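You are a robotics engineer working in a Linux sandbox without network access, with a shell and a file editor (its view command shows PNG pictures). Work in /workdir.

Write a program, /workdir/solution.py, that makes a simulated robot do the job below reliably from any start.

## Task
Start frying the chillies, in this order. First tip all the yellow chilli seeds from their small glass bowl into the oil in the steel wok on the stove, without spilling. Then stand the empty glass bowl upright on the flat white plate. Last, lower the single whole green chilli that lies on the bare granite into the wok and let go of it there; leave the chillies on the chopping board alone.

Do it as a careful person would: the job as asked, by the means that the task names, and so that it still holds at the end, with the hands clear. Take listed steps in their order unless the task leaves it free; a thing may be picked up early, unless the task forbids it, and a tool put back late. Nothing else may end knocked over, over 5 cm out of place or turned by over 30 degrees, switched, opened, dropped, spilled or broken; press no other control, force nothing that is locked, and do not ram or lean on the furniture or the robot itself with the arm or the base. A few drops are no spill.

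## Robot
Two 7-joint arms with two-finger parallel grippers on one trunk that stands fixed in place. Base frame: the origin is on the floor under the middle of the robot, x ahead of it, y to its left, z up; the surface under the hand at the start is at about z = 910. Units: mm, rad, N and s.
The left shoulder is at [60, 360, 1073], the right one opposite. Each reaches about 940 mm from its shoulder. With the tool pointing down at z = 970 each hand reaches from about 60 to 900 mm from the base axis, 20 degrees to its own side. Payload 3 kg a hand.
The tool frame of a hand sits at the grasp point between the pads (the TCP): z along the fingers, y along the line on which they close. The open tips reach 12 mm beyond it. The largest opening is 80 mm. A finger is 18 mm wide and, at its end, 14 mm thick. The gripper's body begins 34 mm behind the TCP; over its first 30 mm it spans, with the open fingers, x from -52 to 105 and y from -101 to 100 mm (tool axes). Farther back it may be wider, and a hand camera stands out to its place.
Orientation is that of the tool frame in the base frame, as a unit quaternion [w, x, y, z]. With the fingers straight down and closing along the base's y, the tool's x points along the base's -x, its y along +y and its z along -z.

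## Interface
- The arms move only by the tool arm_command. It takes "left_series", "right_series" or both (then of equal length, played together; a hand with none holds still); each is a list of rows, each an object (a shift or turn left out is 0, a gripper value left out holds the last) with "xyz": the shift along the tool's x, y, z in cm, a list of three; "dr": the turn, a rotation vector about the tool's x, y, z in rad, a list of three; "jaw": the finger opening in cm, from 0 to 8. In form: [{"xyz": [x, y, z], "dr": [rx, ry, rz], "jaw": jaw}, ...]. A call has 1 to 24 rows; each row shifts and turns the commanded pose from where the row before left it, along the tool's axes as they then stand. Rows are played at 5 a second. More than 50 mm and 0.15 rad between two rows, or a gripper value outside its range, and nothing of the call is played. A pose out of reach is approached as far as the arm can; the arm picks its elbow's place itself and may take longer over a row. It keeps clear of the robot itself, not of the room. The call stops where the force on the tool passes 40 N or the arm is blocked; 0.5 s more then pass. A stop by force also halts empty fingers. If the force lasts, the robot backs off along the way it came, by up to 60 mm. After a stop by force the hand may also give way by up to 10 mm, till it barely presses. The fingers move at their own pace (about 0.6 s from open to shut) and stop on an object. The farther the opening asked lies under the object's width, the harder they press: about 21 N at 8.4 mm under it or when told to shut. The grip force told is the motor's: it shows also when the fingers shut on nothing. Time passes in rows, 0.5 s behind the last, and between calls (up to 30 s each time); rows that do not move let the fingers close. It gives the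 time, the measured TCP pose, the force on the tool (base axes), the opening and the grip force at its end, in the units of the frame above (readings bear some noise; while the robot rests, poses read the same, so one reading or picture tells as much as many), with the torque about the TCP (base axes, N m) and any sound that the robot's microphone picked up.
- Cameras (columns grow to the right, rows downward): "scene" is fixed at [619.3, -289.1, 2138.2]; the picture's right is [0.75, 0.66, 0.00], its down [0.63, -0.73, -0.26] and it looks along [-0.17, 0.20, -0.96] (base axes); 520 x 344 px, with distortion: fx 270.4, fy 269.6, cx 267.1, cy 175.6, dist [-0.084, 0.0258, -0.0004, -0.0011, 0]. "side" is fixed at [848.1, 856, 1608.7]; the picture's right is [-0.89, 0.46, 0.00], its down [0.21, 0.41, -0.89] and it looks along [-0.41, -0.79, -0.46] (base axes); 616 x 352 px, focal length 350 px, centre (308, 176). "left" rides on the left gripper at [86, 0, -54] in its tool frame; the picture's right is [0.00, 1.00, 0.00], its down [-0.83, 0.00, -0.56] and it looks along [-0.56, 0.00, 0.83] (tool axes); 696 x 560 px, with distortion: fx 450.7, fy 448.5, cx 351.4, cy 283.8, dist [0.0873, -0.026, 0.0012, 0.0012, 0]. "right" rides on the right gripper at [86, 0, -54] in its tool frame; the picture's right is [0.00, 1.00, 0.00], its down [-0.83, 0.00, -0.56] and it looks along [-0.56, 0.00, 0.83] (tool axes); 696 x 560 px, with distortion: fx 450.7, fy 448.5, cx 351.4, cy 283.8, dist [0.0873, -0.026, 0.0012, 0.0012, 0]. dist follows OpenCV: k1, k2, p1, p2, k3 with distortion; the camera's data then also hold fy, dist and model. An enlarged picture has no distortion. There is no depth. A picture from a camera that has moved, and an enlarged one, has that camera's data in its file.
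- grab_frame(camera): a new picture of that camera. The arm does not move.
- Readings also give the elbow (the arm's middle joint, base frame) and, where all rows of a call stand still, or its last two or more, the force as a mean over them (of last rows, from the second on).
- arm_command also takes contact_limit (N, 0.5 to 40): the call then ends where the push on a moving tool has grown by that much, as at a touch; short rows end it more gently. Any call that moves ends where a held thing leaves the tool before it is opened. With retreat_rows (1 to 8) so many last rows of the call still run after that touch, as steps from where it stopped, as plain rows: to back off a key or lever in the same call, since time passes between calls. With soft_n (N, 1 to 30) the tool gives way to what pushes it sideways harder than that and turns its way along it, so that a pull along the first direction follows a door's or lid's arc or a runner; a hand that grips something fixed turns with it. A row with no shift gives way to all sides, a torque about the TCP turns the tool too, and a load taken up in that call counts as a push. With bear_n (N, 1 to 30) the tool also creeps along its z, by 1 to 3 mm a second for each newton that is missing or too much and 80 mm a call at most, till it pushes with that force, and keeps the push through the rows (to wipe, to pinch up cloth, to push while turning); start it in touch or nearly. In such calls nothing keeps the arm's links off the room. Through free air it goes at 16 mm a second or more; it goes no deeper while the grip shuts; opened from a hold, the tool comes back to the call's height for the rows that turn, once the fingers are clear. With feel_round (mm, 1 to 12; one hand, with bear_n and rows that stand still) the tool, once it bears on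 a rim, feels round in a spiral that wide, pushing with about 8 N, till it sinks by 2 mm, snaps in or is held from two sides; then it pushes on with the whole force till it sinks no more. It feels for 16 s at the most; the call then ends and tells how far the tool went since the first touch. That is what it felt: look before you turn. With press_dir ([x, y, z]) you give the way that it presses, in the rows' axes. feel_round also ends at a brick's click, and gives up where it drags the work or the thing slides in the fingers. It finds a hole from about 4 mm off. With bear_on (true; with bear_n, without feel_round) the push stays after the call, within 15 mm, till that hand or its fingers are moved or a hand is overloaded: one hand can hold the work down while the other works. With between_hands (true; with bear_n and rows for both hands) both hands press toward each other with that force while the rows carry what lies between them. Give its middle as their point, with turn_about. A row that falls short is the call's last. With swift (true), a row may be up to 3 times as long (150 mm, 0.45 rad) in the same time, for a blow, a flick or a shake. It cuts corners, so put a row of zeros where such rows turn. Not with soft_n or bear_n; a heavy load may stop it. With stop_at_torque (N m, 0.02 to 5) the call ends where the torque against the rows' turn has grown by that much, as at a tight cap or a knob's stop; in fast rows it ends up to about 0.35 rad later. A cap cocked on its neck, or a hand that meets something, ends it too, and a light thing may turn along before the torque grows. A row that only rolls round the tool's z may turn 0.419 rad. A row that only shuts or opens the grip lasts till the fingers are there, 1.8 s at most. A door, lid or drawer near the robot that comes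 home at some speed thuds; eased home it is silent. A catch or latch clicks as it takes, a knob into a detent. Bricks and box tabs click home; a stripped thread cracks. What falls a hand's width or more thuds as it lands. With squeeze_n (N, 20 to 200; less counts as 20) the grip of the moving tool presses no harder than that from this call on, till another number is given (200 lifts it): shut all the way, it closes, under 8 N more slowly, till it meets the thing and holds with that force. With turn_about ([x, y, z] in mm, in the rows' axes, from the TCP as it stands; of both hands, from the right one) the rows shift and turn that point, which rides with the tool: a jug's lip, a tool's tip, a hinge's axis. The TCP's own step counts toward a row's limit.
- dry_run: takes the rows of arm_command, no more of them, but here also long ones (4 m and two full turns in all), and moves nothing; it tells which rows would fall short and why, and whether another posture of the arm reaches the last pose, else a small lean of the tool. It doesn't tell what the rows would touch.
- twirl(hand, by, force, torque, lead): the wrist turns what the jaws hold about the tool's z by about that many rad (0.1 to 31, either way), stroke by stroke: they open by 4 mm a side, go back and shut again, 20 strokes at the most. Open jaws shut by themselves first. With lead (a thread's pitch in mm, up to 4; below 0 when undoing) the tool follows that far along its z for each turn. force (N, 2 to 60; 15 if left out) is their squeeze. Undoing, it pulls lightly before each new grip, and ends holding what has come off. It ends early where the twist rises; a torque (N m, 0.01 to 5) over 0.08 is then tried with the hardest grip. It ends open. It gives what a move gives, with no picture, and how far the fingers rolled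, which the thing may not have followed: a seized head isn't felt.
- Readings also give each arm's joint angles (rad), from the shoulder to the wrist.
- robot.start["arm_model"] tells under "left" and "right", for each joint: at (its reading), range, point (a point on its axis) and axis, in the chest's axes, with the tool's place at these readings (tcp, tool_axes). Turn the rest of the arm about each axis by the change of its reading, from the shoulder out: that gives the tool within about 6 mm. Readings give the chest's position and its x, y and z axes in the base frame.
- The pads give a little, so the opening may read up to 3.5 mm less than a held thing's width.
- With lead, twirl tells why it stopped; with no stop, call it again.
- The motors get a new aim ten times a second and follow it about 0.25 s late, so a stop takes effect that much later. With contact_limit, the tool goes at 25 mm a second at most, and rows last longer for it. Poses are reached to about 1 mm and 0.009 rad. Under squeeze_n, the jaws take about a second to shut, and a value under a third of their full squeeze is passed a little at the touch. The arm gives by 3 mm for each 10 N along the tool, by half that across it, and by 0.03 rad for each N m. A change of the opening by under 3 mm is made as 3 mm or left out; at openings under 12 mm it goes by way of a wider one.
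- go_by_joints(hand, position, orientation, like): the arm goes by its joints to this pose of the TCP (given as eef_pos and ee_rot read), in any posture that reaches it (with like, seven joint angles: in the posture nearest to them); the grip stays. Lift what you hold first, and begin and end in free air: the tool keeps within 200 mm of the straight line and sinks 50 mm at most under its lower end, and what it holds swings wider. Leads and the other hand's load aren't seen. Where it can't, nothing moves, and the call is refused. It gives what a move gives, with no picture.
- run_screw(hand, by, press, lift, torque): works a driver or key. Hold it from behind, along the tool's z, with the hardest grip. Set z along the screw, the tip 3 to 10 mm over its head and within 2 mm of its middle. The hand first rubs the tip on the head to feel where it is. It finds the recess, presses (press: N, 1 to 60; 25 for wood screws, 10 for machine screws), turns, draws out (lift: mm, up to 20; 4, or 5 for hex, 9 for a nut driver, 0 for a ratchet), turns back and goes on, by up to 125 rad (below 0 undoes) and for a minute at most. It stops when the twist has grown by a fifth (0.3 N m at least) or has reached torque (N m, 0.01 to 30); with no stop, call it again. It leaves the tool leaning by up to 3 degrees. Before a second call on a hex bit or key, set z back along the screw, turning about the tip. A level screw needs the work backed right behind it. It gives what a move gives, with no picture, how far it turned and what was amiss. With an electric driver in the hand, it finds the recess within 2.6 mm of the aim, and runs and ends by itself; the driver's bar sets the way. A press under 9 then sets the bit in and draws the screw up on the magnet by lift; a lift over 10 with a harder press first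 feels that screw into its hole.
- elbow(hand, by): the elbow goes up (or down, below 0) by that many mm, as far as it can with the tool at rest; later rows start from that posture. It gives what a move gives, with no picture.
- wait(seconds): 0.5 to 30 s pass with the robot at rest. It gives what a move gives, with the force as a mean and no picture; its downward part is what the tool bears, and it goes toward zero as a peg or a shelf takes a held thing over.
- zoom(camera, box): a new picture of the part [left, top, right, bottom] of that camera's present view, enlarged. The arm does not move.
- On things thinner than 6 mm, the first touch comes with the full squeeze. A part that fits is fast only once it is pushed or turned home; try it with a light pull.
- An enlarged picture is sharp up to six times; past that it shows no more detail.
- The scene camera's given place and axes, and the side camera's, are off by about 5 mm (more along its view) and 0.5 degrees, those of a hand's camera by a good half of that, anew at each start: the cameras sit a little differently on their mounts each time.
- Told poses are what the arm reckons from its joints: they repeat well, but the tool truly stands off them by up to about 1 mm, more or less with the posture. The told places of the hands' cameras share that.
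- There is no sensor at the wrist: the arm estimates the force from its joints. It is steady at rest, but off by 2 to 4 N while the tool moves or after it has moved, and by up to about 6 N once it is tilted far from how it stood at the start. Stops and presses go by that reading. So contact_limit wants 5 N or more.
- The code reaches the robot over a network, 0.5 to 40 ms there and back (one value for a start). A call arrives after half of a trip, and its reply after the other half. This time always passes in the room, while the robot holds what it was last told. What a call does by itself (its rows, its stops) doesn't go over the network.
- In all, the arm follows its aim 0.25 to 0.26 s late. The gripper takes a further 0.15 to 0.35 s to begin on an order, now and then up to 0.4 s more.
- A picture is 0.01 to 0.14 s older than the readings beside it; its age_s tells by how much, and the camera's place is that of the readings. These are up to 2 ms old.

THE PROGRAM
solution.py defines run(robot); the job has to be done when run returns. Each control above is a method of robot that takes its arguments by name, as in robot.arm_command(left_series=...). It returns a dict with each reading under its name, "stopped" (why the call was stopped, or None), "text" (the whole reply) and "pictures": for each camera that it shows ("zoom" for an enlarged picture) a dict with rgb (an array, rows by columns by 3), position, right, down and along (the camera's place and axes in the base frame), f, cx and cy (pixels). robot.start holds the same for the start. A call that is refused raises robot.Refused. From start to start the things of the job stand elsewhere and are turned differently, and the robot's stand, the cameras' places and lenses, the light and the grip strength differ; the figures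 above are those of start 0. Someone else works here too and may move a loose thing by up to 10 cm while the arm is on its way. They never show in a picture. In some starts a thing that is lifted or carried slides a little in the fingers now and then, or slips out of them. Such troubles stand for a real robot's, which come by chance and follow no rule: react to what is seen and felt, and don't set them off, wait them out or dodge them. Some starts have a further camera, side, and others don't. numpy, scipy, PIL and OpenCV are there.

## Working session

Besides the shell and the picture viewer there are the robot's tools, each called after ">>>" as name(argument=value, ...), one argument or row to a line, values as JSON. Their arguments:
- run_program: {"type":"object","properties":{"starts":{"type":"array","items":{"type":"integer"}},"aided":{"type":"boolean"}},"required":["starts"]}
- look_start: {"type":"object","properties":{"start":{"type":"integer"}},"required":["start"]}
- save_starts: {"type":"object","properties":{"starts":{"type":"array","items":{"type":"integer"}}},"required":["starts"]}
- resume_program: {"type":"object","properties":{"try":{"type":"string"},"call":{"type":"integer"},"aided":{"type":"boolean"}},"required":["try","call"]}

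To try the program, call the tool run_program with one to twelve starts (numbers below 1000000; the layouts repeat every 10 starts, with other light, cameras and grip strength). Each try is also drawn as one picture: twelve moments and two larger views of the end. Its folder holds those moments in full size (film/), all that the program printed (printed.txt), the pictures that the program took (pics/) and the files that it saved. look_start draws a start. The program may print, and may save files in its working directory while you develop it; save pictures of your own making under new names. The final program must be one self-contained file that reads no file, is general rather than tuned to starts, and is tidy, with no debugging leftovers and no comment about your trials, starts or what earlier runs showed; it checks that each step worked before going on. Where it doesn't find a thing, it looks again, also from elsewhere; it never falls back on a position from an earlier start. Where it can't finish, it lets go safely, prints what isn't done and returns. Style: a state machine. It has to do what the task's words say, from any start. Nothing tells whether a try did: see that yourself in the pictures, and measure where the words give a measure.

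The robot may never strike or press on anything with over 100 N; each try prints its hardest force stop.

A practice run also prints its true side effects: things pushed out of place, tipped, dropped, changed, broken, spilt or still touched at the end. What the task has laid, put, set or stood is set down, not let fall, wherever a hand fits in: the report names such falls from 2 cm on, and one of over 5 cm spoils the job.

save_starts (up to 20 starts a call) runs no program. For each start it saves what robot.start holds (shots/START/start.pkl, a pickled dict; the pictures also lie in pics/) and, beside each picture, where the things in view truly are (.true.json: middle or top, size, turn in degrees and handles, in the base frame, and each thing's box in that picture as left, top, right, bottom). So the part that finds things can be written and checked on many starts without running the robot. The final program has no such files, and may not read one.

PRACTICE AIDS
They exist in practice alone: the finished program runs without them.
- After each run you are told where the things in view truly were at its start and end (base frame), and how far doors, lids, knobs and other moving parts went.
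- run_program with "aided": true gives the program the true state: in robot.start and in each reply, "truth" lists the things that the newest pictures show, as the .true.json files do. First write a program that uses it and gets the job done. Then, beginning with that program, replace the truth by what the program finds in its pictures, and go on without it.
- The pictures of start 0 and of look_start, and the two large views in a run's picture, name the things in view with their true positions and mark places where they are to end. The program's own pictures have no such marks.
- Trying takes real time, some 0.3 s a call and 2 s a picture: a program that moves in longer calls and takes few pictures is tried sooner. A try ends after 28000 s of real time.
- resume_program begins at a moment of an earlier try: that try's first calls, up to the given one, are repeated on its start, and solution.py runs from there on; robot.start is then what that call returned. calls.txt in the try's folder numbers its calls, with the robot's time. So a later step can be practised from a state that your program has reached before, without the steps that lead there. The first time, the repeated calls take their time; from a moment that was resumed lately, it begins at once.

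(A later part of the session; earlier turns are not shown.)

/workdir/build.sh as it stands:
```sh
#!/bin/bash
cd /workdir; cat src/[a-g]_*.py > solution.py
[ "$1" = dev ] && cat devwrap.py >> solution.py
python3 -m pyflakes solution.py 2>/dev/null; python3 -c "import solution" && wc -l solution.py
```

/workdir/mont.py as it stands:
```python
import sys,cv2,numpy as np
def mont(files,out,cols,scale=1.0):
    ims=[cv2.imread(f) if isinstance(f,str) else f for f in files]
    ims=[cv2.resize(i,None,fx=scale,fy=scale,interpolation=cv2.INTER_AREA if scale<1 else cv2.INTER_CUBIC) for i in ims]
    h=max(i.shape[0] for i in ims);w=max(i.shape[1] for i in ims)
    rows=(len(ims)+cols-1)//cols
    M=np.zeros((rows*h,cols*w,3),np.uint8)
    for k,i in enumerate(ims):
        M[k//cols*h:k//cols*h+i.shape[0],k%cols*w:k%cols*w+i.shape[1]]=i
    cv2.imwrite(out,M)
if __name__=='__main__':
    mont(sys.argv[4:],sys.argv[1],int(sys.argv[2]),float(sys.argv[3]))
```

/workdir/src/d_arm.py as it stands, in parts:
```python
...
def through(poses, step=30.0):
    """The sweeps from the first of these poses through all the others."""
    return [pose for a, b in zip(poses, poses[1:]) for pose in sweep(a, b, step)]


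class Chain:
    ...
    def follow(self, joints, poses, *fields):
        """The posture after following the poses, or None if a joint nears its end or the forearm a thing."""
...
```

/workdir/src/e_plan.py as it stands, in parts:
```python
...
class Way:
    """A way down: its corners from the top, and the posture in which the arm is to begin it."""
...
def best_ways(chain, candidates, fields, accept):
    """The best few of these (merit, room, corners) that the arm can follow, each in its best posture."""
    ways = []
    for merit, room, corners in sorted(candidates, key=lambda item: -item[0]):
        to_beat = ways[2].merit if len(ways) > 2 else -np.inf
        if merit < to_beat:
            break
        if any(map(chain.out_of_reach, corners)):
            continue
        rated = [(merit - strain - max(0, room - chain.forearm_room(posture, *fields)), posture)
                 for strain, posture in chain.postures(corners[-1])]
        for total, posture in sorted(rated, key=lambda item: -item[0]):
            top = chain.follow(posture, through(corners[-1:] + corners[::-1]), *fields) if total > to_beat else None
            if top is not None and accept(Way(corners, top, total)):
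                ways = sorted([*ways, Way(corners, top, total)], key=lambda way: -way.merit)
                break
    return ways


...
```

```bash
cd /workdir && cat src/g_job.py; cat lib.py; cat tplan.py | head -60
```

```text
# ---------------------------------------------------------------- the job

class State(enum.Enum):
    FIND_WOK = enum.auto()
    FIND_PLATE = enum.auto()
    MEASURE_WOK = enum.auto()
    FIND_BOWL = enum.auto()
    TAKE_BOWL = enum.auto()
    POUR = enum.auto()
    STAND_BOWL = enum.auto()
    CHECK_BOWL = enum.auto()
    FIND_CHILLI = enum.auto()
    TAKE_CHILLI = enum.auto()
    LOWER_CHILLI = enum.auto()
    CHECK_CHILLI = enum.auto()
    RECOVER = enum.auto()
    GIVE_UP = enum.auto()
    DONE = enum.auto()


SEEDS, BOWL, CHILLI = "tip the seeds into the wok", "stand the bowl on the plate", "lower the chilli into the wok"


class Job:
    """The state machine: each state is the method of that name, and gives the next state."""

    def __init__(self, robot):
        self.robot = robot
        self.arm, self.watcher = Arm(robot, "left"), Arm(robot, "right")
        self.to_do = [SEEDS, BOWL, CHILLI]
        self.level = NOMINAL_LEVEL
        self.wok = self.wok_as_watched = None
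        self.wok_measured = False
        self.plate = self.plate_clutter = None
        self.bowl = self.chilli = self.clutter = None
        self.last_seen = None               # where the thing to be taken next was last known to be
        self.grip = self.taken_by = None    # how the held thing lies in the hand, and the way down to its old place

    def run(self):
        state, visits = State.FIND_WOK, collections.Counter()
        while state is not State.DONE:
            visits[state] += 1
            if visits[state] > (MOST_RECOVERIES if state is State.RECOVER else MOST_VISITS):
                state = State.GIVE_UP
            try:
                state = getattr(self, state.name.lower())()
            except (Trouble, self.robot.Refused) as trouble:
                print(f"{state.name}: {trouble}")
                state = State.DONE if state is State.GIVE_UP else State.RECOVER
        print("Not done: " + "; ".join(self.to_do) + "." if self.to_do else "All done.")

    def next_state(self):
        """The state that goes on from what is known, held and done."""
        if self.wok is None:
            return State.FIND_WOK
        if BOWL not in self.to_do:
            return State.FIND_CHILLI if self.grip is None else State.LOWER_CHILLI
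        if self.plate_clutter is None:
            return State.FIND_PLATE
        if not self.wok_measured:
            return State.MEASURE_WOK
        if self.grip is None:
            return State.FIND_BOWL
        return State.POUR if SEEDS in self.to_do else State.STAND_BOWL

    # ------------------------------------------------------------ looking

    def fixed_views(self):
        for camera in ("scene", "side"):
            if camera in self.robot.start["pictures"]:
                yield View(self.robot.grab_frame(camera=camera)["pictures"][camera], on_hand=False)

    def views_over(self, *places):
        for place in places:
            target = at_height(place, self.level)
            out = bearing(target - self.arm.chain.shoulder)
            view = self.arm.look_from(target - 120 * heading(out) + 480 * UP, target, out - 10, self.wok.distance)
            if view is not None:
                yield view

    def search_views(self, last_seen):
        """Pictures in which to seek a thing, from one place after another for as long as more are wanted."""
        if last_seen is not None:
            yield from self.views_over(last_seen)
        yield from self.fixed_views()
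        yield from self.views_over(*SEARCH_PLACES)

    def survey(self, place):
        """Pictures of a place from all round, with the camera and the counter's height fitted to them."""
        target = at_height(place, self.level)
        out = bearing(target - self.arm.chain.shoulder)
        views = [self.arm.look_from(target + radius * heading(out + angle) + SURVEY_HEIGHT * UP, target, out + yaw,
                                    self.wok.distance) for angle, radius, yaw in SURVEY]
        pictures = [view.picture for view in views if view is not None]
        fit = calibrate(pictures, target, self.level) if len(pictures) >= 4 else None
        if fit is None:
            return []
        views, self.arm.mount, self.level = fit
        return views

    def map_round(self, views, middle, own):
        """What stands round a thing, leaving out the thing itself and the wok, whose shape is known."""
        return Clutter(views, middle, self.level, lambda points: own(points) | self.wok.covers(points))

    def wok_has_moved(self):
        """Compare the right camera's picture of the wok with its first one, and follow a shift."""
        view = self.watcher.look()
        seen = find_wok(view, self.level, self.wok_as_watched)
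        if seen is None:
            self.wok, self.wok_measured = None, self.grip is not None
            raise Trouble("the wok is not where it was")
        if apart(seen, self.wok_as_watched) < 5:
            return False
        handles = find_handles(view, seen, self.level) or (self.wok.skimmer, self.wok.grips)
        self.wok, self.wok_as_watched = Wok(self.wok.foot + seen - self.wok_as_watched, self.level, *handles), seen
        return True

    def wok_view(self):
        middle = self.wok.point(0, 0, WOK_RIM)
        out = bearing(middle - self.arm.chain.shoulder)
        return self.arm.look_from(middle - 150 * heading(out) + 330 * UP, middle, out - 150, self.wok.distance)

    # ------------------------------------------------------------ handling

    @property
    def widths(self):
        return BOWL_WIDTHS if BOWL in self.to_do else CHILLI_WIDTHS

    def check_hold(self):
        if not self.arm.holds(self.widths):
            raise Trouble("the fingers do not hold the thing")

    def come_down(self, ways):
        """Follow one of these ways to its last corner but one, feeling for things in the way; gives its corners."""
        corners = self.arm.go_over(ways)
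        self.arm.go(*corners[1:-1], contact_limit=BUMP)
        return corners

    def take(self, corners, shift, middle, yaw):
        """From the hover, corrected by shift, grip the thing and lift it."""
        arm = self.arm
        corners = corners[:-2] + [(place + at_height(shift, 0), axes) for place, axes in corners[-2:]]
        arm.way_in = through(corners[:1] + corners, 15.0)
        arm.go(*corners[-2:], contact_limit=TOUCH)
        arm.set_jaw(0)
        self.check_hold()
        self.grip, self.taken_by = Grip.at(arm.pose, middle, yaw), corners
        arm.back_out()
        self.check_hold()

    def set_down(self, pose, deeper, highest, opening):
        """Lower the held thing till it touches, at most deeper under the pose, and let go if it is low enough."""
        arm = self.arm
        arm.play(sweep(arm.pose, (pose[0] - deeper * UP, pose[1]), 8.0), contact_limit=TOUCH)
        self.check_hold()
        if arm.pose[0][2] > pose[0][2] + highest:
            raise Trouble("the hand was held up on its way down")
        arm.set_jaw(opening)
        self.grip, self.last_seen = None, arm.pose[0]
        arm.back_out()

    # ------------------------------------------------------------ states

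    def find_wok(self):
        watcher = self.watcher
        watcher.go((PARK, tool_axes(20)), step=40.0)
        for view in itertools.chain(self.fixed_views(), [watcher.look()]):
            guess = find_wok(view, self.level)
            for eye in () if guess is None else WOK_EYES:
                close = watcher.look_from(guess + eye, guess, bearing(-np.array(eye)))
                middle = None if close is None else find_wok(close, self.level, guess)
                handles = None if middle is None else find_handles(close, middle, self.level)
                post = None if handles is None else watcher.look_from(middle + WATCH_POST, middle, bearing(-WATCH_POST))
                self.wok_as_watched = None if post is None else find_wok(post, self.level, middle)
                if self.wok_as_watched is not None:
                    self.wok = Wok(middle, self.level, *handles)
                    return self.next_state()
        raise Trouble("the wok is not to be seen")

    def find_plate(self):
        for view in self.search_views(self.plate):
            guess = find_plate(view, self.level)
            views = [] if guess is None else self.survey(guess)
            middle = agreed([find_plate(view, self.level, guess) for view in views])
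            if middle is not None:
                self.plate = middle
                self.plate_clutter = self.map_round(views, middle, cylinder(middle, PLATE_RADIUS + 15, 14))
                return self.next_state()
        raise Trouble("the plate is not to be seen")

    def measure_wok(self):
        """Place the wok more exactly with the left camera, now that its error is known."""
        view = self.wok_view()
        middle = None if view is None else find_wok(view, self.level, self.wok.foot)
        if middle is None or apart(middle, self.wok.foot) > 15:
            middle = self.wok.foot
        self.wok, self.wok_measured = Wok(middle, self.level, self.wok.skimmer, self.wok.grips), True
        return self.next_state()

    def find_bowl(self):
        ruled_out = []
        for view in self.search_views(self.last_seen):
            guesses = find_seeds(view, self.level)[:2] if SEEDS in self.to_do else []
            if self.last_seen is not None and view.on_hand:
                guesses.append(find_bowl(view, self.level, self.last_seen, 200.0))
            for guess in guesses:
                if guess is None or apart(guess, self.wok.foot) < 170 or any(apart(guess, p) < 25 for p in ruled_out):
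                    continue
                views = self.survey(guess)
                floor = self.level + PLATE_FLOOR * (apart(guess, self.plate) < 70)
                self.bowl = agreed([find_bowl(view, floor, guess, 45.0) for view in views])
                if self.bowl is not None:
                    self.last_seen = self.bowl
                    self.clutter = self.map_round(views, self.bowl, cylinder(self.bowl, 52, 21))
                    return State.TAKE_BOWL
                ruled_out.append(guess)
        raise Trouble("no upright bowl is to be seen")

    def take_bowl(self):
        arm, chain = self.arm, self.arm.chain

        def lets_pour(way):
            grip = Grip.at(way.corners[-1], self.bowl, yaw_of(way.corners[-1][1]))
            return SEEDS not in self.to_do or plan_pour(chain, way.posture, way.corners[0], grip, self.wok) is not None

        options = [(0.7 * abs(lean - 20), (self.bowl - BOWL_DEPTH * UP, tool_axes(yaw, lean)))
                   for yaw in np.arange(0.0, 360.0, 10.0) for lean in np.arange(0.0, 31.0, 5.0)]
        arm.set_jaw(OPEN_JAW)
        corners = self.come_down(plan_approach(chain, options, hand_balls(OPEN_JAW),
                                               [self.clutter.distance, self.wok.distance], self.level, lets_pour))
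        seen = find_bowl(arm.look(), self.bowl[2] - BOWL_RIM, self.bowl, 20.0)
        if seen is None or apart(seen, self.bowl) > 6:
            raise Trouble("the bowl has moved")
        self.take(corners, seen - self.bowl, seen, yaw_of(corners[-1][1]))
        return self.next_state()

    def pour(self):
        arm = self.arm
        plan = plan_pour(arm.chain, arm.joints, arm.pose, self.grip, self.wok)
        if plan is None:
            raise Trouble("there is no way to pour")
        route, poses = plan
        arm.go(*route, step=25.0)
        self.check_hold()
        if self.wok_has_moved():
            return State.POUR
        before = seeds_in_hand(arm.look())
        arm.way_in = poses
        arm.move(poses)
        arm.wait(1.5)
        arm.back_out()
        self.check_hold()
        if seeds_in_hand(arm.look()) > max(350, 0.04 * before):
            raise Trouble("there are still seeds in the bowl")
        print("seeds", area_in_wok(self.watcher.look(), self.wok, yellow))
        self.to_do.remove(SEEDS)
        return State.STAND_BOWL

    def stand_bowl(self):
        arm = self.arm
        rim = at_height(self.plate, self.level + PLATE_FLOOR + BOWL_RIM)
        options = [(0.0, self.grip.pose(rim, turn(UP, yaw))) for yaw in np.arange(0.0, 360.0, 15.0)]
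        *_, aside, hover, stand = arm.go_over(plan_approach(
            arm.chain, options, hand_balls(OPEN_JAW), [self.plate_clutter.distance, self.wok.distance], self.level))
        arm.go(aside, contact_limit=BUMP)
        seen = find_plate(arm.look(), self.level, self.plate)
        if seen is None or apart(seen, self.plate) > 12:
            self.plate_clutter = None
            raise Trouble("the plate has moved")
        arm.go(hover, contact_limit=BUMP)
        self.set_down(stand, 10.0, 16.0, OPEN_JAW)
        return State.CHECK_BOWL

    def check_bowl(self):
        for view in self.views_over(self.plate, self.plate + [60, 0, 0], self.plate + [0, -80, 0]):
            plate = find_plate(view, self.level, self.plate)
            if plate is not None and find_bowl(view, self.level + PLATE_FLOOR, plate, 45.0) is not None:
                self.to_do.remove(BOWL)
                self.last_seen = None
                return State.FIND_CHILLI
        self.plate_clutter = None
        raise Trouble("the bowl does not stand on the plate")

    def find_chilli(self):
        for view in self.search_views(self.last_seen):
            guess = find_chilli(view, self.level, on_granite=self.last_seen is None)
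            if guess is None or apart(guess.middle, self.wok.foot) < 170:
                continue
            views = self.survey(guess.middle)
            found = [chilli for view in views if (chilli := find_chilli(view, self.level, guess.middle, False))]
            middle = agreed([chilli.middle for chilli in found])
            if middle is not None:
                self.chilli = min(found, key=lambda chilli: apart(chilli.middle, middle))
                self.last_seen, self.clutter = middle, self.map_round(views, middle, self.chilli.covers)
                return State.TAKE_CHILLI
        raise Trouble("the chilli is not to be seen")

    def take_chilli(self):
        arm, chilli = self.arm, self.chilli
        options = [(0.3 * abs(lean + 12) + 0.4 * abs(skew),
                    (at_height(chilli.middle, self.level + chilli_grip_height(lean)),
                     tool_axes(chilli.direction + flip + skew, lean)))
                   for flip in (0, 180) for skew in (-15, 0, 15) for lean in (-25, -18, -12, -5, 0, 10, 18)]
        arm.set_jaw(CHILLI_JAW)
        corners = self.come_down(plan_approach(arm.chain, options, hand_balls(CHILLI_JAW),
                                               [self.clutter.distance, self.wok.distance], self.level))
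        view = arm.look()
        seen = find_chilli(view, self.level, chilli.middle, False) or (chilli if chilli.shows_in(view) else None)
        if seen is None or apart(seen.middle, chilli.middle) > 10 or abs(wrap(seen.direction - chilli.direction, 180)) > 12:
            raise Trouble("the chilli has moved")
        yaw = yaw_of(corners[-1][1])
        self.take(corners, seen.middle - chilli.middle, seen.middle, yaw + 180 * (abs(wrap(yaw - chilli.direction)) > 90))
        return State.LOWER_CHILLI

    def lower_chilli(self):
        arm = self.arm
        _, clear, low = arm.go_over(plan_release(arm.chain, self.grip, self.chilli, self.wok))
        self.check_hold()
        if self.wok_has_moved():
            arm.back_out()
            return State.LOWER_CHILLI
        arm.go(clear, contact_limit=BUMP)
        self.set_down(low, 0.0, 15.0, RELEASE_JAW)
        return State.CHECK_CHILLI

    def check_chilli(self):
        for look in (self.watcher.look, self.wok_view):
            view = look()
            if view is not None and area_in_wok(view, self.wok, green) > 250:
                self.to_do.remove(CHILLI)
                return State.DONE
        raise Trouble("the chilli is not in the wok")

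    def recover(self):
        """Find out whether the thing is still held, free the fingers if it isn't, and get clear."""
        arm = self.arm
        arm.wait(1.0)
        if self.grip is not None and not arm.holds(self.widths):
            self.grip, self.last_seen = None, arm.pose[0]
        if self.grip is None and arm.pressing:
            arm.set_jaw(OPEN_JAW if BOWL in self.to_do else RELEASE_JAW)
        arm.back_out()
        return self.next_state()

    def give_up(self):
        """Put what is held back where it was taken from."""
        arm = self.arm
        self.recover()
        if self.grip is not None:
            top, *middle, place = self.taken_by
            for route, _ in arm.chain.routes(arm.joints, arm.pose, top, self.wok.distance):
                arm.go(*route, step=25.0)
                arm.way_in = through([top, *self.taken_by], 15.0)
                arm.go(*middle, contact_limit=BUMP)
                self.set_down(place, 3.0, 20.0, OPEN_JAW if BOWL in self.to_do else CHILLI_JAW)
                break
        return State.DONE


def run(robot):
    Job(robot).run()
import pickle,time,sys,glob,os
from mont import mont
exec(''.join(open(f).read() for f in sorted(glob.glob('/workdir/src/[a-g]_*.py'))))
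np.set_printoptions(precision=2,suppress=True,linewidth=200)
def L(f): return pickle.load(open(f,'rb'))
def pics(run,where='',cam=''):
    out=[]
    for f in sorted(glob.glob(f'/workdir/runs/{run}/[0-9][0-9][0-9]_*{cam}.pkl')):
        p=L(f)
        if where in p['where']: p['file']=f; out.append(p)
    return out
def T(p): return {t['name']:t for t in p['truth']}
def bgr(a): return np.ascontiguousarray(np.clip(a,0,255).astype('u1')[...,::-1])
def site(run):
    f=f'/workdir/v/site_{run}.pkl'
    P=pics(run,'find_bowl/survey')[:6]; t=T(P[0]); b=np.array(t['chilli seed bowl']['centre'])
    if not os.path.exists(f):
        V,m,z=calibrate(P,b,910.); bowl=agreed([find_bowl(v,z,b,40.) for v in V])
        w=np.array([T(p)['steel kadai']['centre'] for p in pics(run,'find_wok') if 'steel kadai' in T(p)][0]); own=cylinder(bowl,52,21)
        pickle.dump((Clutter(V,bowl,z,lambda P: own(P)|((np.linalg.norm(P[...,:2]-w[:2],axis=-1)<235)&(P[...,2]>z+100))).__dict__,bowl,z,m),open(f,'wb'))
    d,bowl,z,m=L(f); C=Clutter.__new__(Clutter); C.__dict__=d
    w=[T(p)['steel kadai']['centre'] for p in pics(run,'find_wok') if 'steel kadai' in T(p)][0]
    r=P[-1]['read']; pose=(np.array(r['left_eef_pos']),Rotation.from_quat(np.roll(r['left_ee_rot'],-1)).as_matrix())
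    return C,bowl,z,Wok(np.array(w),z,219.,91.),np.array(r['left_joint angles']),pose
CH=Chain(L('/workdir/shots/0/start.pkl'),'left')
def inhand(run):
    for p in pics(run,cam='left'):
        r=p['read']; w=r.get('left_gripper_width'); 
        if r.get('left_gripper_force',0)<10 or not p.get('truth'): continue
        t=T(p).get('chilli seed bowl' if w>40 else 'chilli')
        if t is None: continue
        R=Rotation.from_quat(np.roll(r['left_ee_rot'],-1)).as_matrix()
        yield p['where'][:7],(R.T@(np.array(t['centre'])-r['left_eef_pos'])).round().astype(int).tolist(),t['tilt'],w
import pickle,time,sys
exec(''.join(open(f'src/{f}.py').read() for f in ('a_head','b_see','c_map','d_arm','e_plan')))
np.set_printoptions(precision=2,suppress=True)
s=pickle.load(open('shots/0/start.pkl','rb')); ch=Chain(s,'left')
q0=np.array(s['left_joint angles']); P0=ch.forward(q0)[:2]
hub=(np.array([560,200,1240.]),tool_axes(-30))
r,q=next(ch.routes(q0,P0,hub))
for w in [(622,-210),(672,-210),(622,-160),(672,-160)]:
    wok=Wok(np.array([*w,0.]),-141.,910.)
    for lean in (0,10,15,20,25,30):
        pose=(np.array([560,200,943.]),tool_axes(-30,lean)); g=Grip.at(pose,np.array([560,200,946.5]),-30)
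        st=(hub[0],pose[1]); q1=ch.follow(q,sweep(hub,st))
        t=time.time(); pl=plan_pour(ch,q1,st,g,wok)
        if pl is None: print(w,lean,None,round(time.time()-t,1)); continue
        route,poses=pl; p,R=poses[-1]; A=R@g.axes; lip=p+R@g.middle+36.5*A[:,0]
        lips=np.array([p+R@g.middle+36.5*(R@g.axes)[:,0] for p,R in poses]); i=np.argmax(np.linalg.norm((lips-lip)[:,:2],axis=1)<1)
        print(w,lean,'dir',round(yaw_of(A)%360),'lip',lip,lips[[-17,-9],2],'arrive',round(np.degrees(np.arccos((poses[i][1]@g.axes)[2,2]))),len(route),round(time.time()-t,1))
    for lean in (-25,-15,0,10):
        pose=(np.array([400,200,924.5]),tool_axes(0,lean)); c=Chilli(np.array([400,200,919.]),0,(-58,65)); g=Grip.at(pose,c.middle,0)
        st=(np.array([400,200,1240.]),pose[1]); q1=next(ch.routes(q0,P0,st))[1]
        t=time.time(); pl=plan_release(ch,q1,st,g,c,wok)
        if pl is None: print(' chilli',lean,None,round(time.time()-t,1)); continue
        p,R=pl[1][0]; m=p+R@g.middle-wok.foot
        print(' chilli',lean,'mid',m,'r',round(np.hypot(*m[:2])),'ypr',Rotation.from_matrix(R@g.axes).as_euler('ZYX',degrees=True),round(time.time()-t,1))
```

```bash
cd /workdir && python3 - <<'E'
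import re
p='src/e_plan.py'; s=open(p).read()
old=s[s.index("        for total, posture in sorted(rated, key=lambda item: -item[0]):"):s.index("    return ways\n")]
new='''        for total, posture in sorted(rated, key=lambda item: -item[0]):
            top = chain.follow(posture, through(corners[-1:] + corners[::-1]), *fields) if total > to_beat else None
            bottom = None if top is None else chain.follow(top, through(corners, 15.0), *fields)
            if bottom is not None and np.abs(bottom - posture).max() < 0.25 and accept(Way(corners, top, total)):
                ways = sorted([*ways, Way(corners, top, total)], key=lambda way: -way.merit)
                break
'''
open(p,'w').write(s.replace(old,new))
E
./build.sh dev
```

```text
1366 solution.py
```

>>> run_program(
  starts=[1,2,3,6,7,9],
  aided=true,
)

```text
start 1: the program ran to its end; ended at 246 s after 106 calls; force stops 0; side effects: none; picture: runs/008_start1/film.png
truly, at the start (base frame, mm): chilli seed bowl middle [742.0, 58.0, 929.0], turned 90.0 degrees; steel kadai middle [622.0, -210.0, 1076.0], turned -89.0 degrees; serving plate middle [475.0, 362.0, 920.0], turned -158.0 degrees; chilli middle [409.0, 152.0, 920.0], turned 103.0 degrees; steel skimmer middle [558.0, -265.0, 1103.0], turned -142.0 degrees; pan support middle [622.0, -210.0, 1012.0], turned -43.0 degrees; igniter button middle [490.0, -157.0, 951.0], slid to -0.0 (shut 0.0, open 6.0); front left burner knob middle [472.0, -222.0, 954.0], turned to 0.0 degrees (shut 0.0, open 170.0)
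truly, at the end (base frame, mm): chilli seed bowl middle [477.0, 362.0, 935.0], turned 146.0 degrees; steel kadai middle [622.0, -210.0, 1076.0], turned -89.0 degrees; serving plate middle [475.0, 362.0, 920.0], turned -158.0 degrees; chilli middle [664.0, -198.0, 1041.0], turned -21.0 degrees; steel skimmer middle [557.0, -265.0, 1103.0], turned -142.0 degrees; igniter button middle [490.0, -157.0, 951.0], slid to -0.0 (shut 0.0, open 6.0); pan support middle [622.0, -210.0, 1012.0], turned -43.0 degrees; front left burner knob middle [472.0, -222.0, 954.0], turned to 0.0 degrees (shut 0.0, open 170.0); back left burner knob middle [472.0, -355.0, 954.0], turned to 0.0 degrees (shut 0.0, open 170.0)
truly, parts that move: igniter button slides from 0 (shut) to 6 (open) mm: -0 at the start, -0 to -0 on the way, -0 at the end; front left burner knob turns from 0 (shut) to 170 (open) degrees: 0 at the start, 0 to 0 on the way, 0 at the end; back left burner knob turns from 0 (shut) to 170 (open) degrees: 0 at the start, 0 to 0 on the way, 0 at the end; back right burner knob turns from 0 (shut) to 170 (open) degrees: 0 at the start, 0 to 0 on the way, 0 at the end; top drawer unit drawer slides from 0 (shut) to 475 (open) mm: 0 at the start, 0 to 0 on the way, 0 at the end; second drawer unit drawer slides from 0 (shut) to 475 (open) mm: 0 at the start, 0 to 0 on the way, 0 at the end
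seeds 651
All done.

start 2: the program ran to its end; ended at 272 s after 128 calls; force stops 0; side effects: none; picture: runs/008_start2/film.png
truly, at the start (base frame, mm): chilli seed bowl middle [678.0, 162.0, 929.0], turned 43.0 degrees; steel kadai middle [672.0, -210.0, 1076.0], turned -89.0 degrees; serving plate middle [449.0, 485.0, 920.0], turned -22.0 degrees; chilli middle [365.0, 266.0, 920.0], turned -72.0 degrees; steel skimmer middle [608.0, -265.0, 1103.0], turned -142.0 degrees
truly, at the end (base frame, mm): chilli seed bowl middle [449.0, 486.0, 935.0], turned -120.0 degrees; steel kadai middle [672.0, -210.0, 1076.0], turned -89.0 degrees; serving plate middle [449.0, 485.0, 920.0], turned -22.0 degrees; chilli middle [365.0, 266.0, 920.0], turned -72.0 degrees; sauce bowl middle [665.0, 585.0, 944.0], turned -90.0 degrees; steel skimmer middle [608.0, -265.0, 1103.0], turned -142.0 degrees; fried fish piece middle [741.0, 395.0, 928.0], turned -179.0 degrees
truly, parts that move: front left burner knob turns from 0 (shut) to 170 (open) degrees: 0 at the start, 0 to 0 on the way, 0 at the end; igniter button slides from 0 (shut) to 6 (open) mm: -0 at the start, -0 to -0 on the way, -0 at the end; top drawer unit drawer slides from 0 (shut) to 475 (open) mm: 0 at the start, 0 to 0 on the way, 0 at the end; back left burner knob turns from 0 (shut) to 170 (open) degrees: 0 at the start, 0 to 0 on the way, 0 at the end; back right burner knob turns from 0 (shut) to 170 (open) degrees: 0 at the start, 0 to 0 on the way, 0 at the end; second drawer unit drawer slides from 0 (shut) to 475 (open) mm: 0 at the start, 0 to 0 on the way, 0 at the end
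seeds 1472
CHECK_BOWL: the bowl does not stand on the plate
STAND_BOWL: there is no clear way down
STAND_BOWL: there is no clear way down
STAND_BOWL: there is no clear way down
STAND_BOWL: there is no clear way down
Not done: stand the bowl on the plate; lower the chilli into the wok.

start 3: the program ran to its end; ended at 502 s after 333 calls; force stops 0; side effects: none; picture: runs/008_start3/film.png
truly, at the start (base frame, mm): chilli seed bowl middle [801.0, 54.0, 929.0], turned -63.0 degrees; steel kadai middle [622.0, -210.0, 1076.0], turned -89.0 degrees; serving plate middle [366.0, 382.0, 920.0], turned -2.0 degrees; chilli middle [402.0, 198.0, 920.0], turned 63.0 degrees
truly, at the end (base frame, mm): chilli seed bowl middle [804.0, 52.0, 929.0], turned -65.0 degrees; steel kadai middle [625.0, -219.0, 1076.0], turned -82.0 degrees; serving plate middle [366.0, 382.0, 920.0], turned -2.0 degrees; chilli middle [402.0, 198.0, 920.0], turned 63.0 degrees; salt pot lid middle [775.0, 165.0, 984.0], turned -90.0 degrees; salt pot middle [775.0, 165.0, 941.0], turned -82.0 degrees; fried fish piece middle [734.0, 312.0, 925.0], turned -19.0 degrees; fried fish piece middle [702.0, 353.0, 927.0], turned 112.0 degrees; fried fish piece middle [691.0, 395.0, 928.0], turned -179.0 degrees; fried fish piece middle [737.0, 359.0, 925.0], turned -83.0 degrees; bottle cap middle [965.0, 225.0, 1118.0], turned -98.0 degrees; fried fish piece middle [793.0, 327.0, 927.0], turned 50.0 degrees; steel skimmer middle [563.0, -278.0, 1103.0], turned -137.0 degrees; steel plate middle [745.0, 375.0, 920.0], turned -90.0 degrees; fried fish piece middle [735.0, 404.0, 927.0], turned 15.0 degrees; fried fish piece middle [775.0, 367.0, 924.0], turned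 -88.0 degrees
truly, parts that move: front left burner knob turns from 0 (shut) to 170 (open) degrees: 0 at the start, 0 to 0 on the way, 0 at the end; igniter button slides from 0 (shut) to 6 (open) mm: -0 at the start, -0 to -0 on the way, -0 at the end; back left burner knob turns from 0 (shut) to 170 (open) degrees: 0 at the start, 0 to 0 on the way, 0 at the end; back right burner knob turns from 0 (shut) to 170 (open) degrees: 0 at the start, 0 to 0 on the way, 0 at the end; top drawer unit drawer slides from 0 (shut) to 475 (open) mm: 0 at the start, 0 to 0 on the way, 0 at the end
seeds 1169
STAND_BOWL: the plate has moved
FIND_PLATE: the plate is not to be seen
FIND_PLATE: the plate is not to be seen
FIND_PLATE: the plate is not to be seen
FIND_PLATE: the plate is not to be seen
Not done: stand the bowl on the plate; lower the chilli into the wok.

start 6: the program ran to its end; ended at 271 s after 135 calls; force stops 0; side effects: none; picture: runs/008_start6/film.png
truly, at the start (base frame, mm): chilli seed bowl middle [678.0, 77.0, 929.0], turned 14.0 degrees; steel kadai middle [622.0, -160.0, 1076.0], turned -89.0 degrees; serving plate middle [472.0, 420.0, 920.0], turned -180.0 degrees; chilli middle [396.0, 164.0, 920.0], turned 172.0 degrees
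truly, at the end (base frame, mm): chilli seed bowl middle [474.0, 421.0, 935.0], turned -76.0 degrees; steel kadai middle [622.0, -160.0, 1076.0], turned -89.0 degrees; serving plate middle [472.0, 420.0, 920.0], turned -180.0 degrees; chilli middle [396.0, 164.0, 920.0], turned 172.0 degrees; fried fish piece middle [691.0, 445.0, 928.0], turned -179.0 degrees; fried fish piece middle [702.0, 403.0, 927.0], turned 112.0 degrees; sauce bowl middle [615.0, 635.0, 944.0], turned -90.0 degrees; fried fish piece middle [735.0, 454.0, 927.0], turned 15.0 degrees; fried fish piece middle [737.0, 409.0, 925.0], turned -83.0 degrees; fried fish piece middle [735.0, 361.0, 925.0], turned -19.0 degrees; steel skimmer middle [558.0, -215.0, 1103.0], turned -142.0 degrees; steel plate middle [745.0, 425.0, 920.0], turned -90.0 degrees; fried fish piece middle [775.0, 417.0, 924.0], turned -88.0 degrees; fried fish piece middle [776.0, 472.0, 925.0], turned 81.0 degrees
truly, parts that move: front left burner knob turns from 0 (shut) to 170 (open) degrees: 0 at the start, 0 to 0 on the way, 0 at the end; igniter button slides from 0 (shut) to 6 (open) mm: -0 at the start, -0 to -0 on the way, -0 at the end; back left burner knob turns from 0 (shut) to 170 (open) degrees: 0 at the start, 0 to 0 on the way, 0 at the end; back right burner knob turns from 0 (shut) to 170 (open) degrees: 0 at the start, 0 to 0 on the way, 0 at the end; top drawer unit drawer slides from 0 (shut) to 475 (open) mm: 0 at the start, 0 to 0 on the way, 0 at the end; second drawer unit drawer slides from 0 (shut) to 475 (open) mm: 0 at the start, 0 to 0 on the way, 0 at the end
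seeds 826
CHECK_BOWL: the bowl does not stand on the plate
STAND_BOWL: there is no clear way down
STAND_BOWL: there is no clear way down
STAND_BOWL: there is no clear way down
STAND_BOWL: there is no clear way down
Not done: stand the bowl on the plate; lower the chilli into the wok.

start 7: the program ran to its end; ended at 254 s after 150 calls; force stops 0; side effects: none; picture: runs/008_start7/film.png
truly, at the start (base frame, mm): chilli seed bowl middle [629.0, 88.0, 929.0], turned -49.0 degrees; steel kadai middle [622.0, -210.0, 1076.0], turned -89.0 degrees; serving plate middle [378.0, 446.0, 920.0], turned 103.0 degrees; chilli middle [290.0, 158.0, 920.0], turned 75.0 degrees; steel skimmer middle [558.0, -265.0, 1103.0], turned -142.0 degrees; pan support middle [622.0, -210.0, 1012.0], turned -43.0 degrees; igniter button middle [490.0, -157.0, 951.0], slid to -0.0 (shut 0.0, open 6.0); front left burner knob middle [472.0, -222.0, 954.0], turned to 0.0 degrees (shut 0.0, open 170.0)
truly, at the end (base frame, mm): chilli seed bowl middle [377.0, 446.0, 935.0], turned -93.0 degrees; steel kadai middle [622.0, -210.0, 1076.0], turned -89.0 degrees; serving plate middle [378.0, 446.0, 920.0], turned 103.0 degrees; chilli middle [290.0, 158.0, 920.0], turned 75.0 degrees; turner middle [988.0, 279.0, 1366.0], turned 180.0 degrees; fried fish piece middle [691.0, 395.0, 928.0], turned -179.0 degrees; fried fish piece middle [702.0, 353.0, 927.0], turned 112.0 degrees; fried fish piece middle [735.0, 404.0, 927.0], turned 15.0 degrees; bottle cap middle [955.0, 325.0, 1073.0], turned -84.0 degrees; fried fish piece middle [737.0, 359.0, 925.0], turned -83.0 degrees; fried fish piece middle [734.0, 312.0, 925.0], turned -19.0 degrees; bottle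 cap middle [965.0, 225.0, 1118.0], turned -98.0 degrees; bottle cap middle [970.0, 410.0, 1073.0], turned -104.0 degrees; bottle cap middle [950.0, 495.0, 1073.0], turned -78.0 degrees; steel plate middle [745.0, 375.0, 920.0], turned -90.0 degrees; fried fish piece middle [775.0, 367.0, 924.0], turned -88.0 degrees
truly, parts that move: igniter button slides from 0 (shut) to 6 (open) mm: -0 at the start, -0 to -0 on the way, -0 at the end; front left burner knob turns from 0 (shut) to 170 (open) degrees: 0 at the start, 0 to 0 on the way, 0 at the end; back left burner knob turns from 0 (shut) to 170 (open) degrees: 0 at the start, 0 to 0 on the way, 0 at the end; top drawer unit drawer slides from 0 (shut) to 475 (open) mm: 0 at the start, 0 to 0 on the way, 0 at the end; back right burner knob turns from 0 (shut) to 170 (open) degrees: 0 at the start, 0 to 0 on the way, 0 at the end; second drawer unit drawer slides from 0 (shut) to 475 (open) mm: 0 at the start, 0 to 0 on the way, 0 at the end
seeds 1143
CHECK_BOWL: the bowl does not stand on the plate
FIND_BOWL: no upright bowl is to be seen
FIND_BOWL: no upright bowl is to be seen
FIND_BOWL: no upright bowl is to be seen
FIND_BOWL: no upright bowl is to be seen
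Not done: stand the bowl on the plate; lower the chilli into the wok.

start 9: the program ran to its end; ended at 292 s after 149 calls; force stops 0; side effects: none; picture: runs/008_start9/film.png
truly, at the start (base frame, mm): chilli seed bowl middle [693.0, 56.0, 929.0], turned 167.0 degrees; steel kadai middle [622.0, -160.0, 1076.0], turned -89.0 degrees; serving plate middle [428.0, 372.0, 920.0], turned 125.0 degrees; chilli middle [492.0, 136.0, 920.0], turned -88.0 degrees; steel skimmer middle [558.0, -215.0, 1103.0], turned -142.0 degrees; large burner head middle [622.0, -160.0, 1008.0], turned -15.0 degrees; pan support middle [622.0, -160.0, 1012.0], turned -43.0 degrees; front left burner knob middle [472.0, -172.0, 954.0], turned to 0.0 degrees (shut 0.0, open 170.0)
truly, at the end (base frame, mm): chilli seed bowl middle [430.0, 373.0, 935.0], turned 77.0 degrees; steel kadai middle [622.0, -160.0, 1076.0], turned -89.0 degrees; serving plate middle [428.0, 372.0, 920.0], turned 125.0 degrees; chilli middle [492.0, 136.0, 920.0], turned -88.0 degrees; fried fish piece middle [691.0, 445.0, 928.0], turned -179.0 degrees; fried fish piece middle [702.0, 403.0, 927.0], turned 112.0 degrees; steel skimmer middle [558.0, -215.0, 1103.0], turned -142.0 degrees; sauce bowl middle [615.0, 635.0, 944.0], turned -90.0 degrees; fried fish piece middle [735.0, 361.0, 925.0], turned -19.0 degrees; fried fish piece middle [737.0, 409.0, 925.0], turned -83.0 degrees; fried fish piece middle [735.0, 454.0, 927.0], turned 15.0 degrees
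truly, parts that move: front left burner knob turns from 0 (shut) to 170 (open) degrees: 0 at the start, 0 to 0 on the way, 0 at the end; igniter button slides from 0 (shut) to 6 (open) mm: -0 at the start, -0 to -0 on the way, -0 at the end; back left burner knob turns from 0 (shut) to 170 (open) degrees: 0 at the start, 0 to 0 on the way, 0 at the end; back right burner knob turns from 0 (shut) to 170 (open) degrees: 0 at the start, 0 to 0 on the way, 0 at the end; top drawer unit drawer slides from 0 (shut) to 475 (open) mm: 0 at the start, 0 to 0 on the way, 0 at the end; second drawer unit drawer slides from 0 (shut) to 475 (open) mm: 0 at the start, 0 to 0 on the way, 0 at the end
seeds 1480
CHECK_BOWL: the bowl does not stand on the plate
STAND_BOWL: there is no clear way down
STAND_BOWL: there is no clear way down
STAND_BOWL: there is no clear way down
STAND_BOWL: there is no clear way down
Not done: stand the bowl on the plate; lower the chilli into the wok.
```

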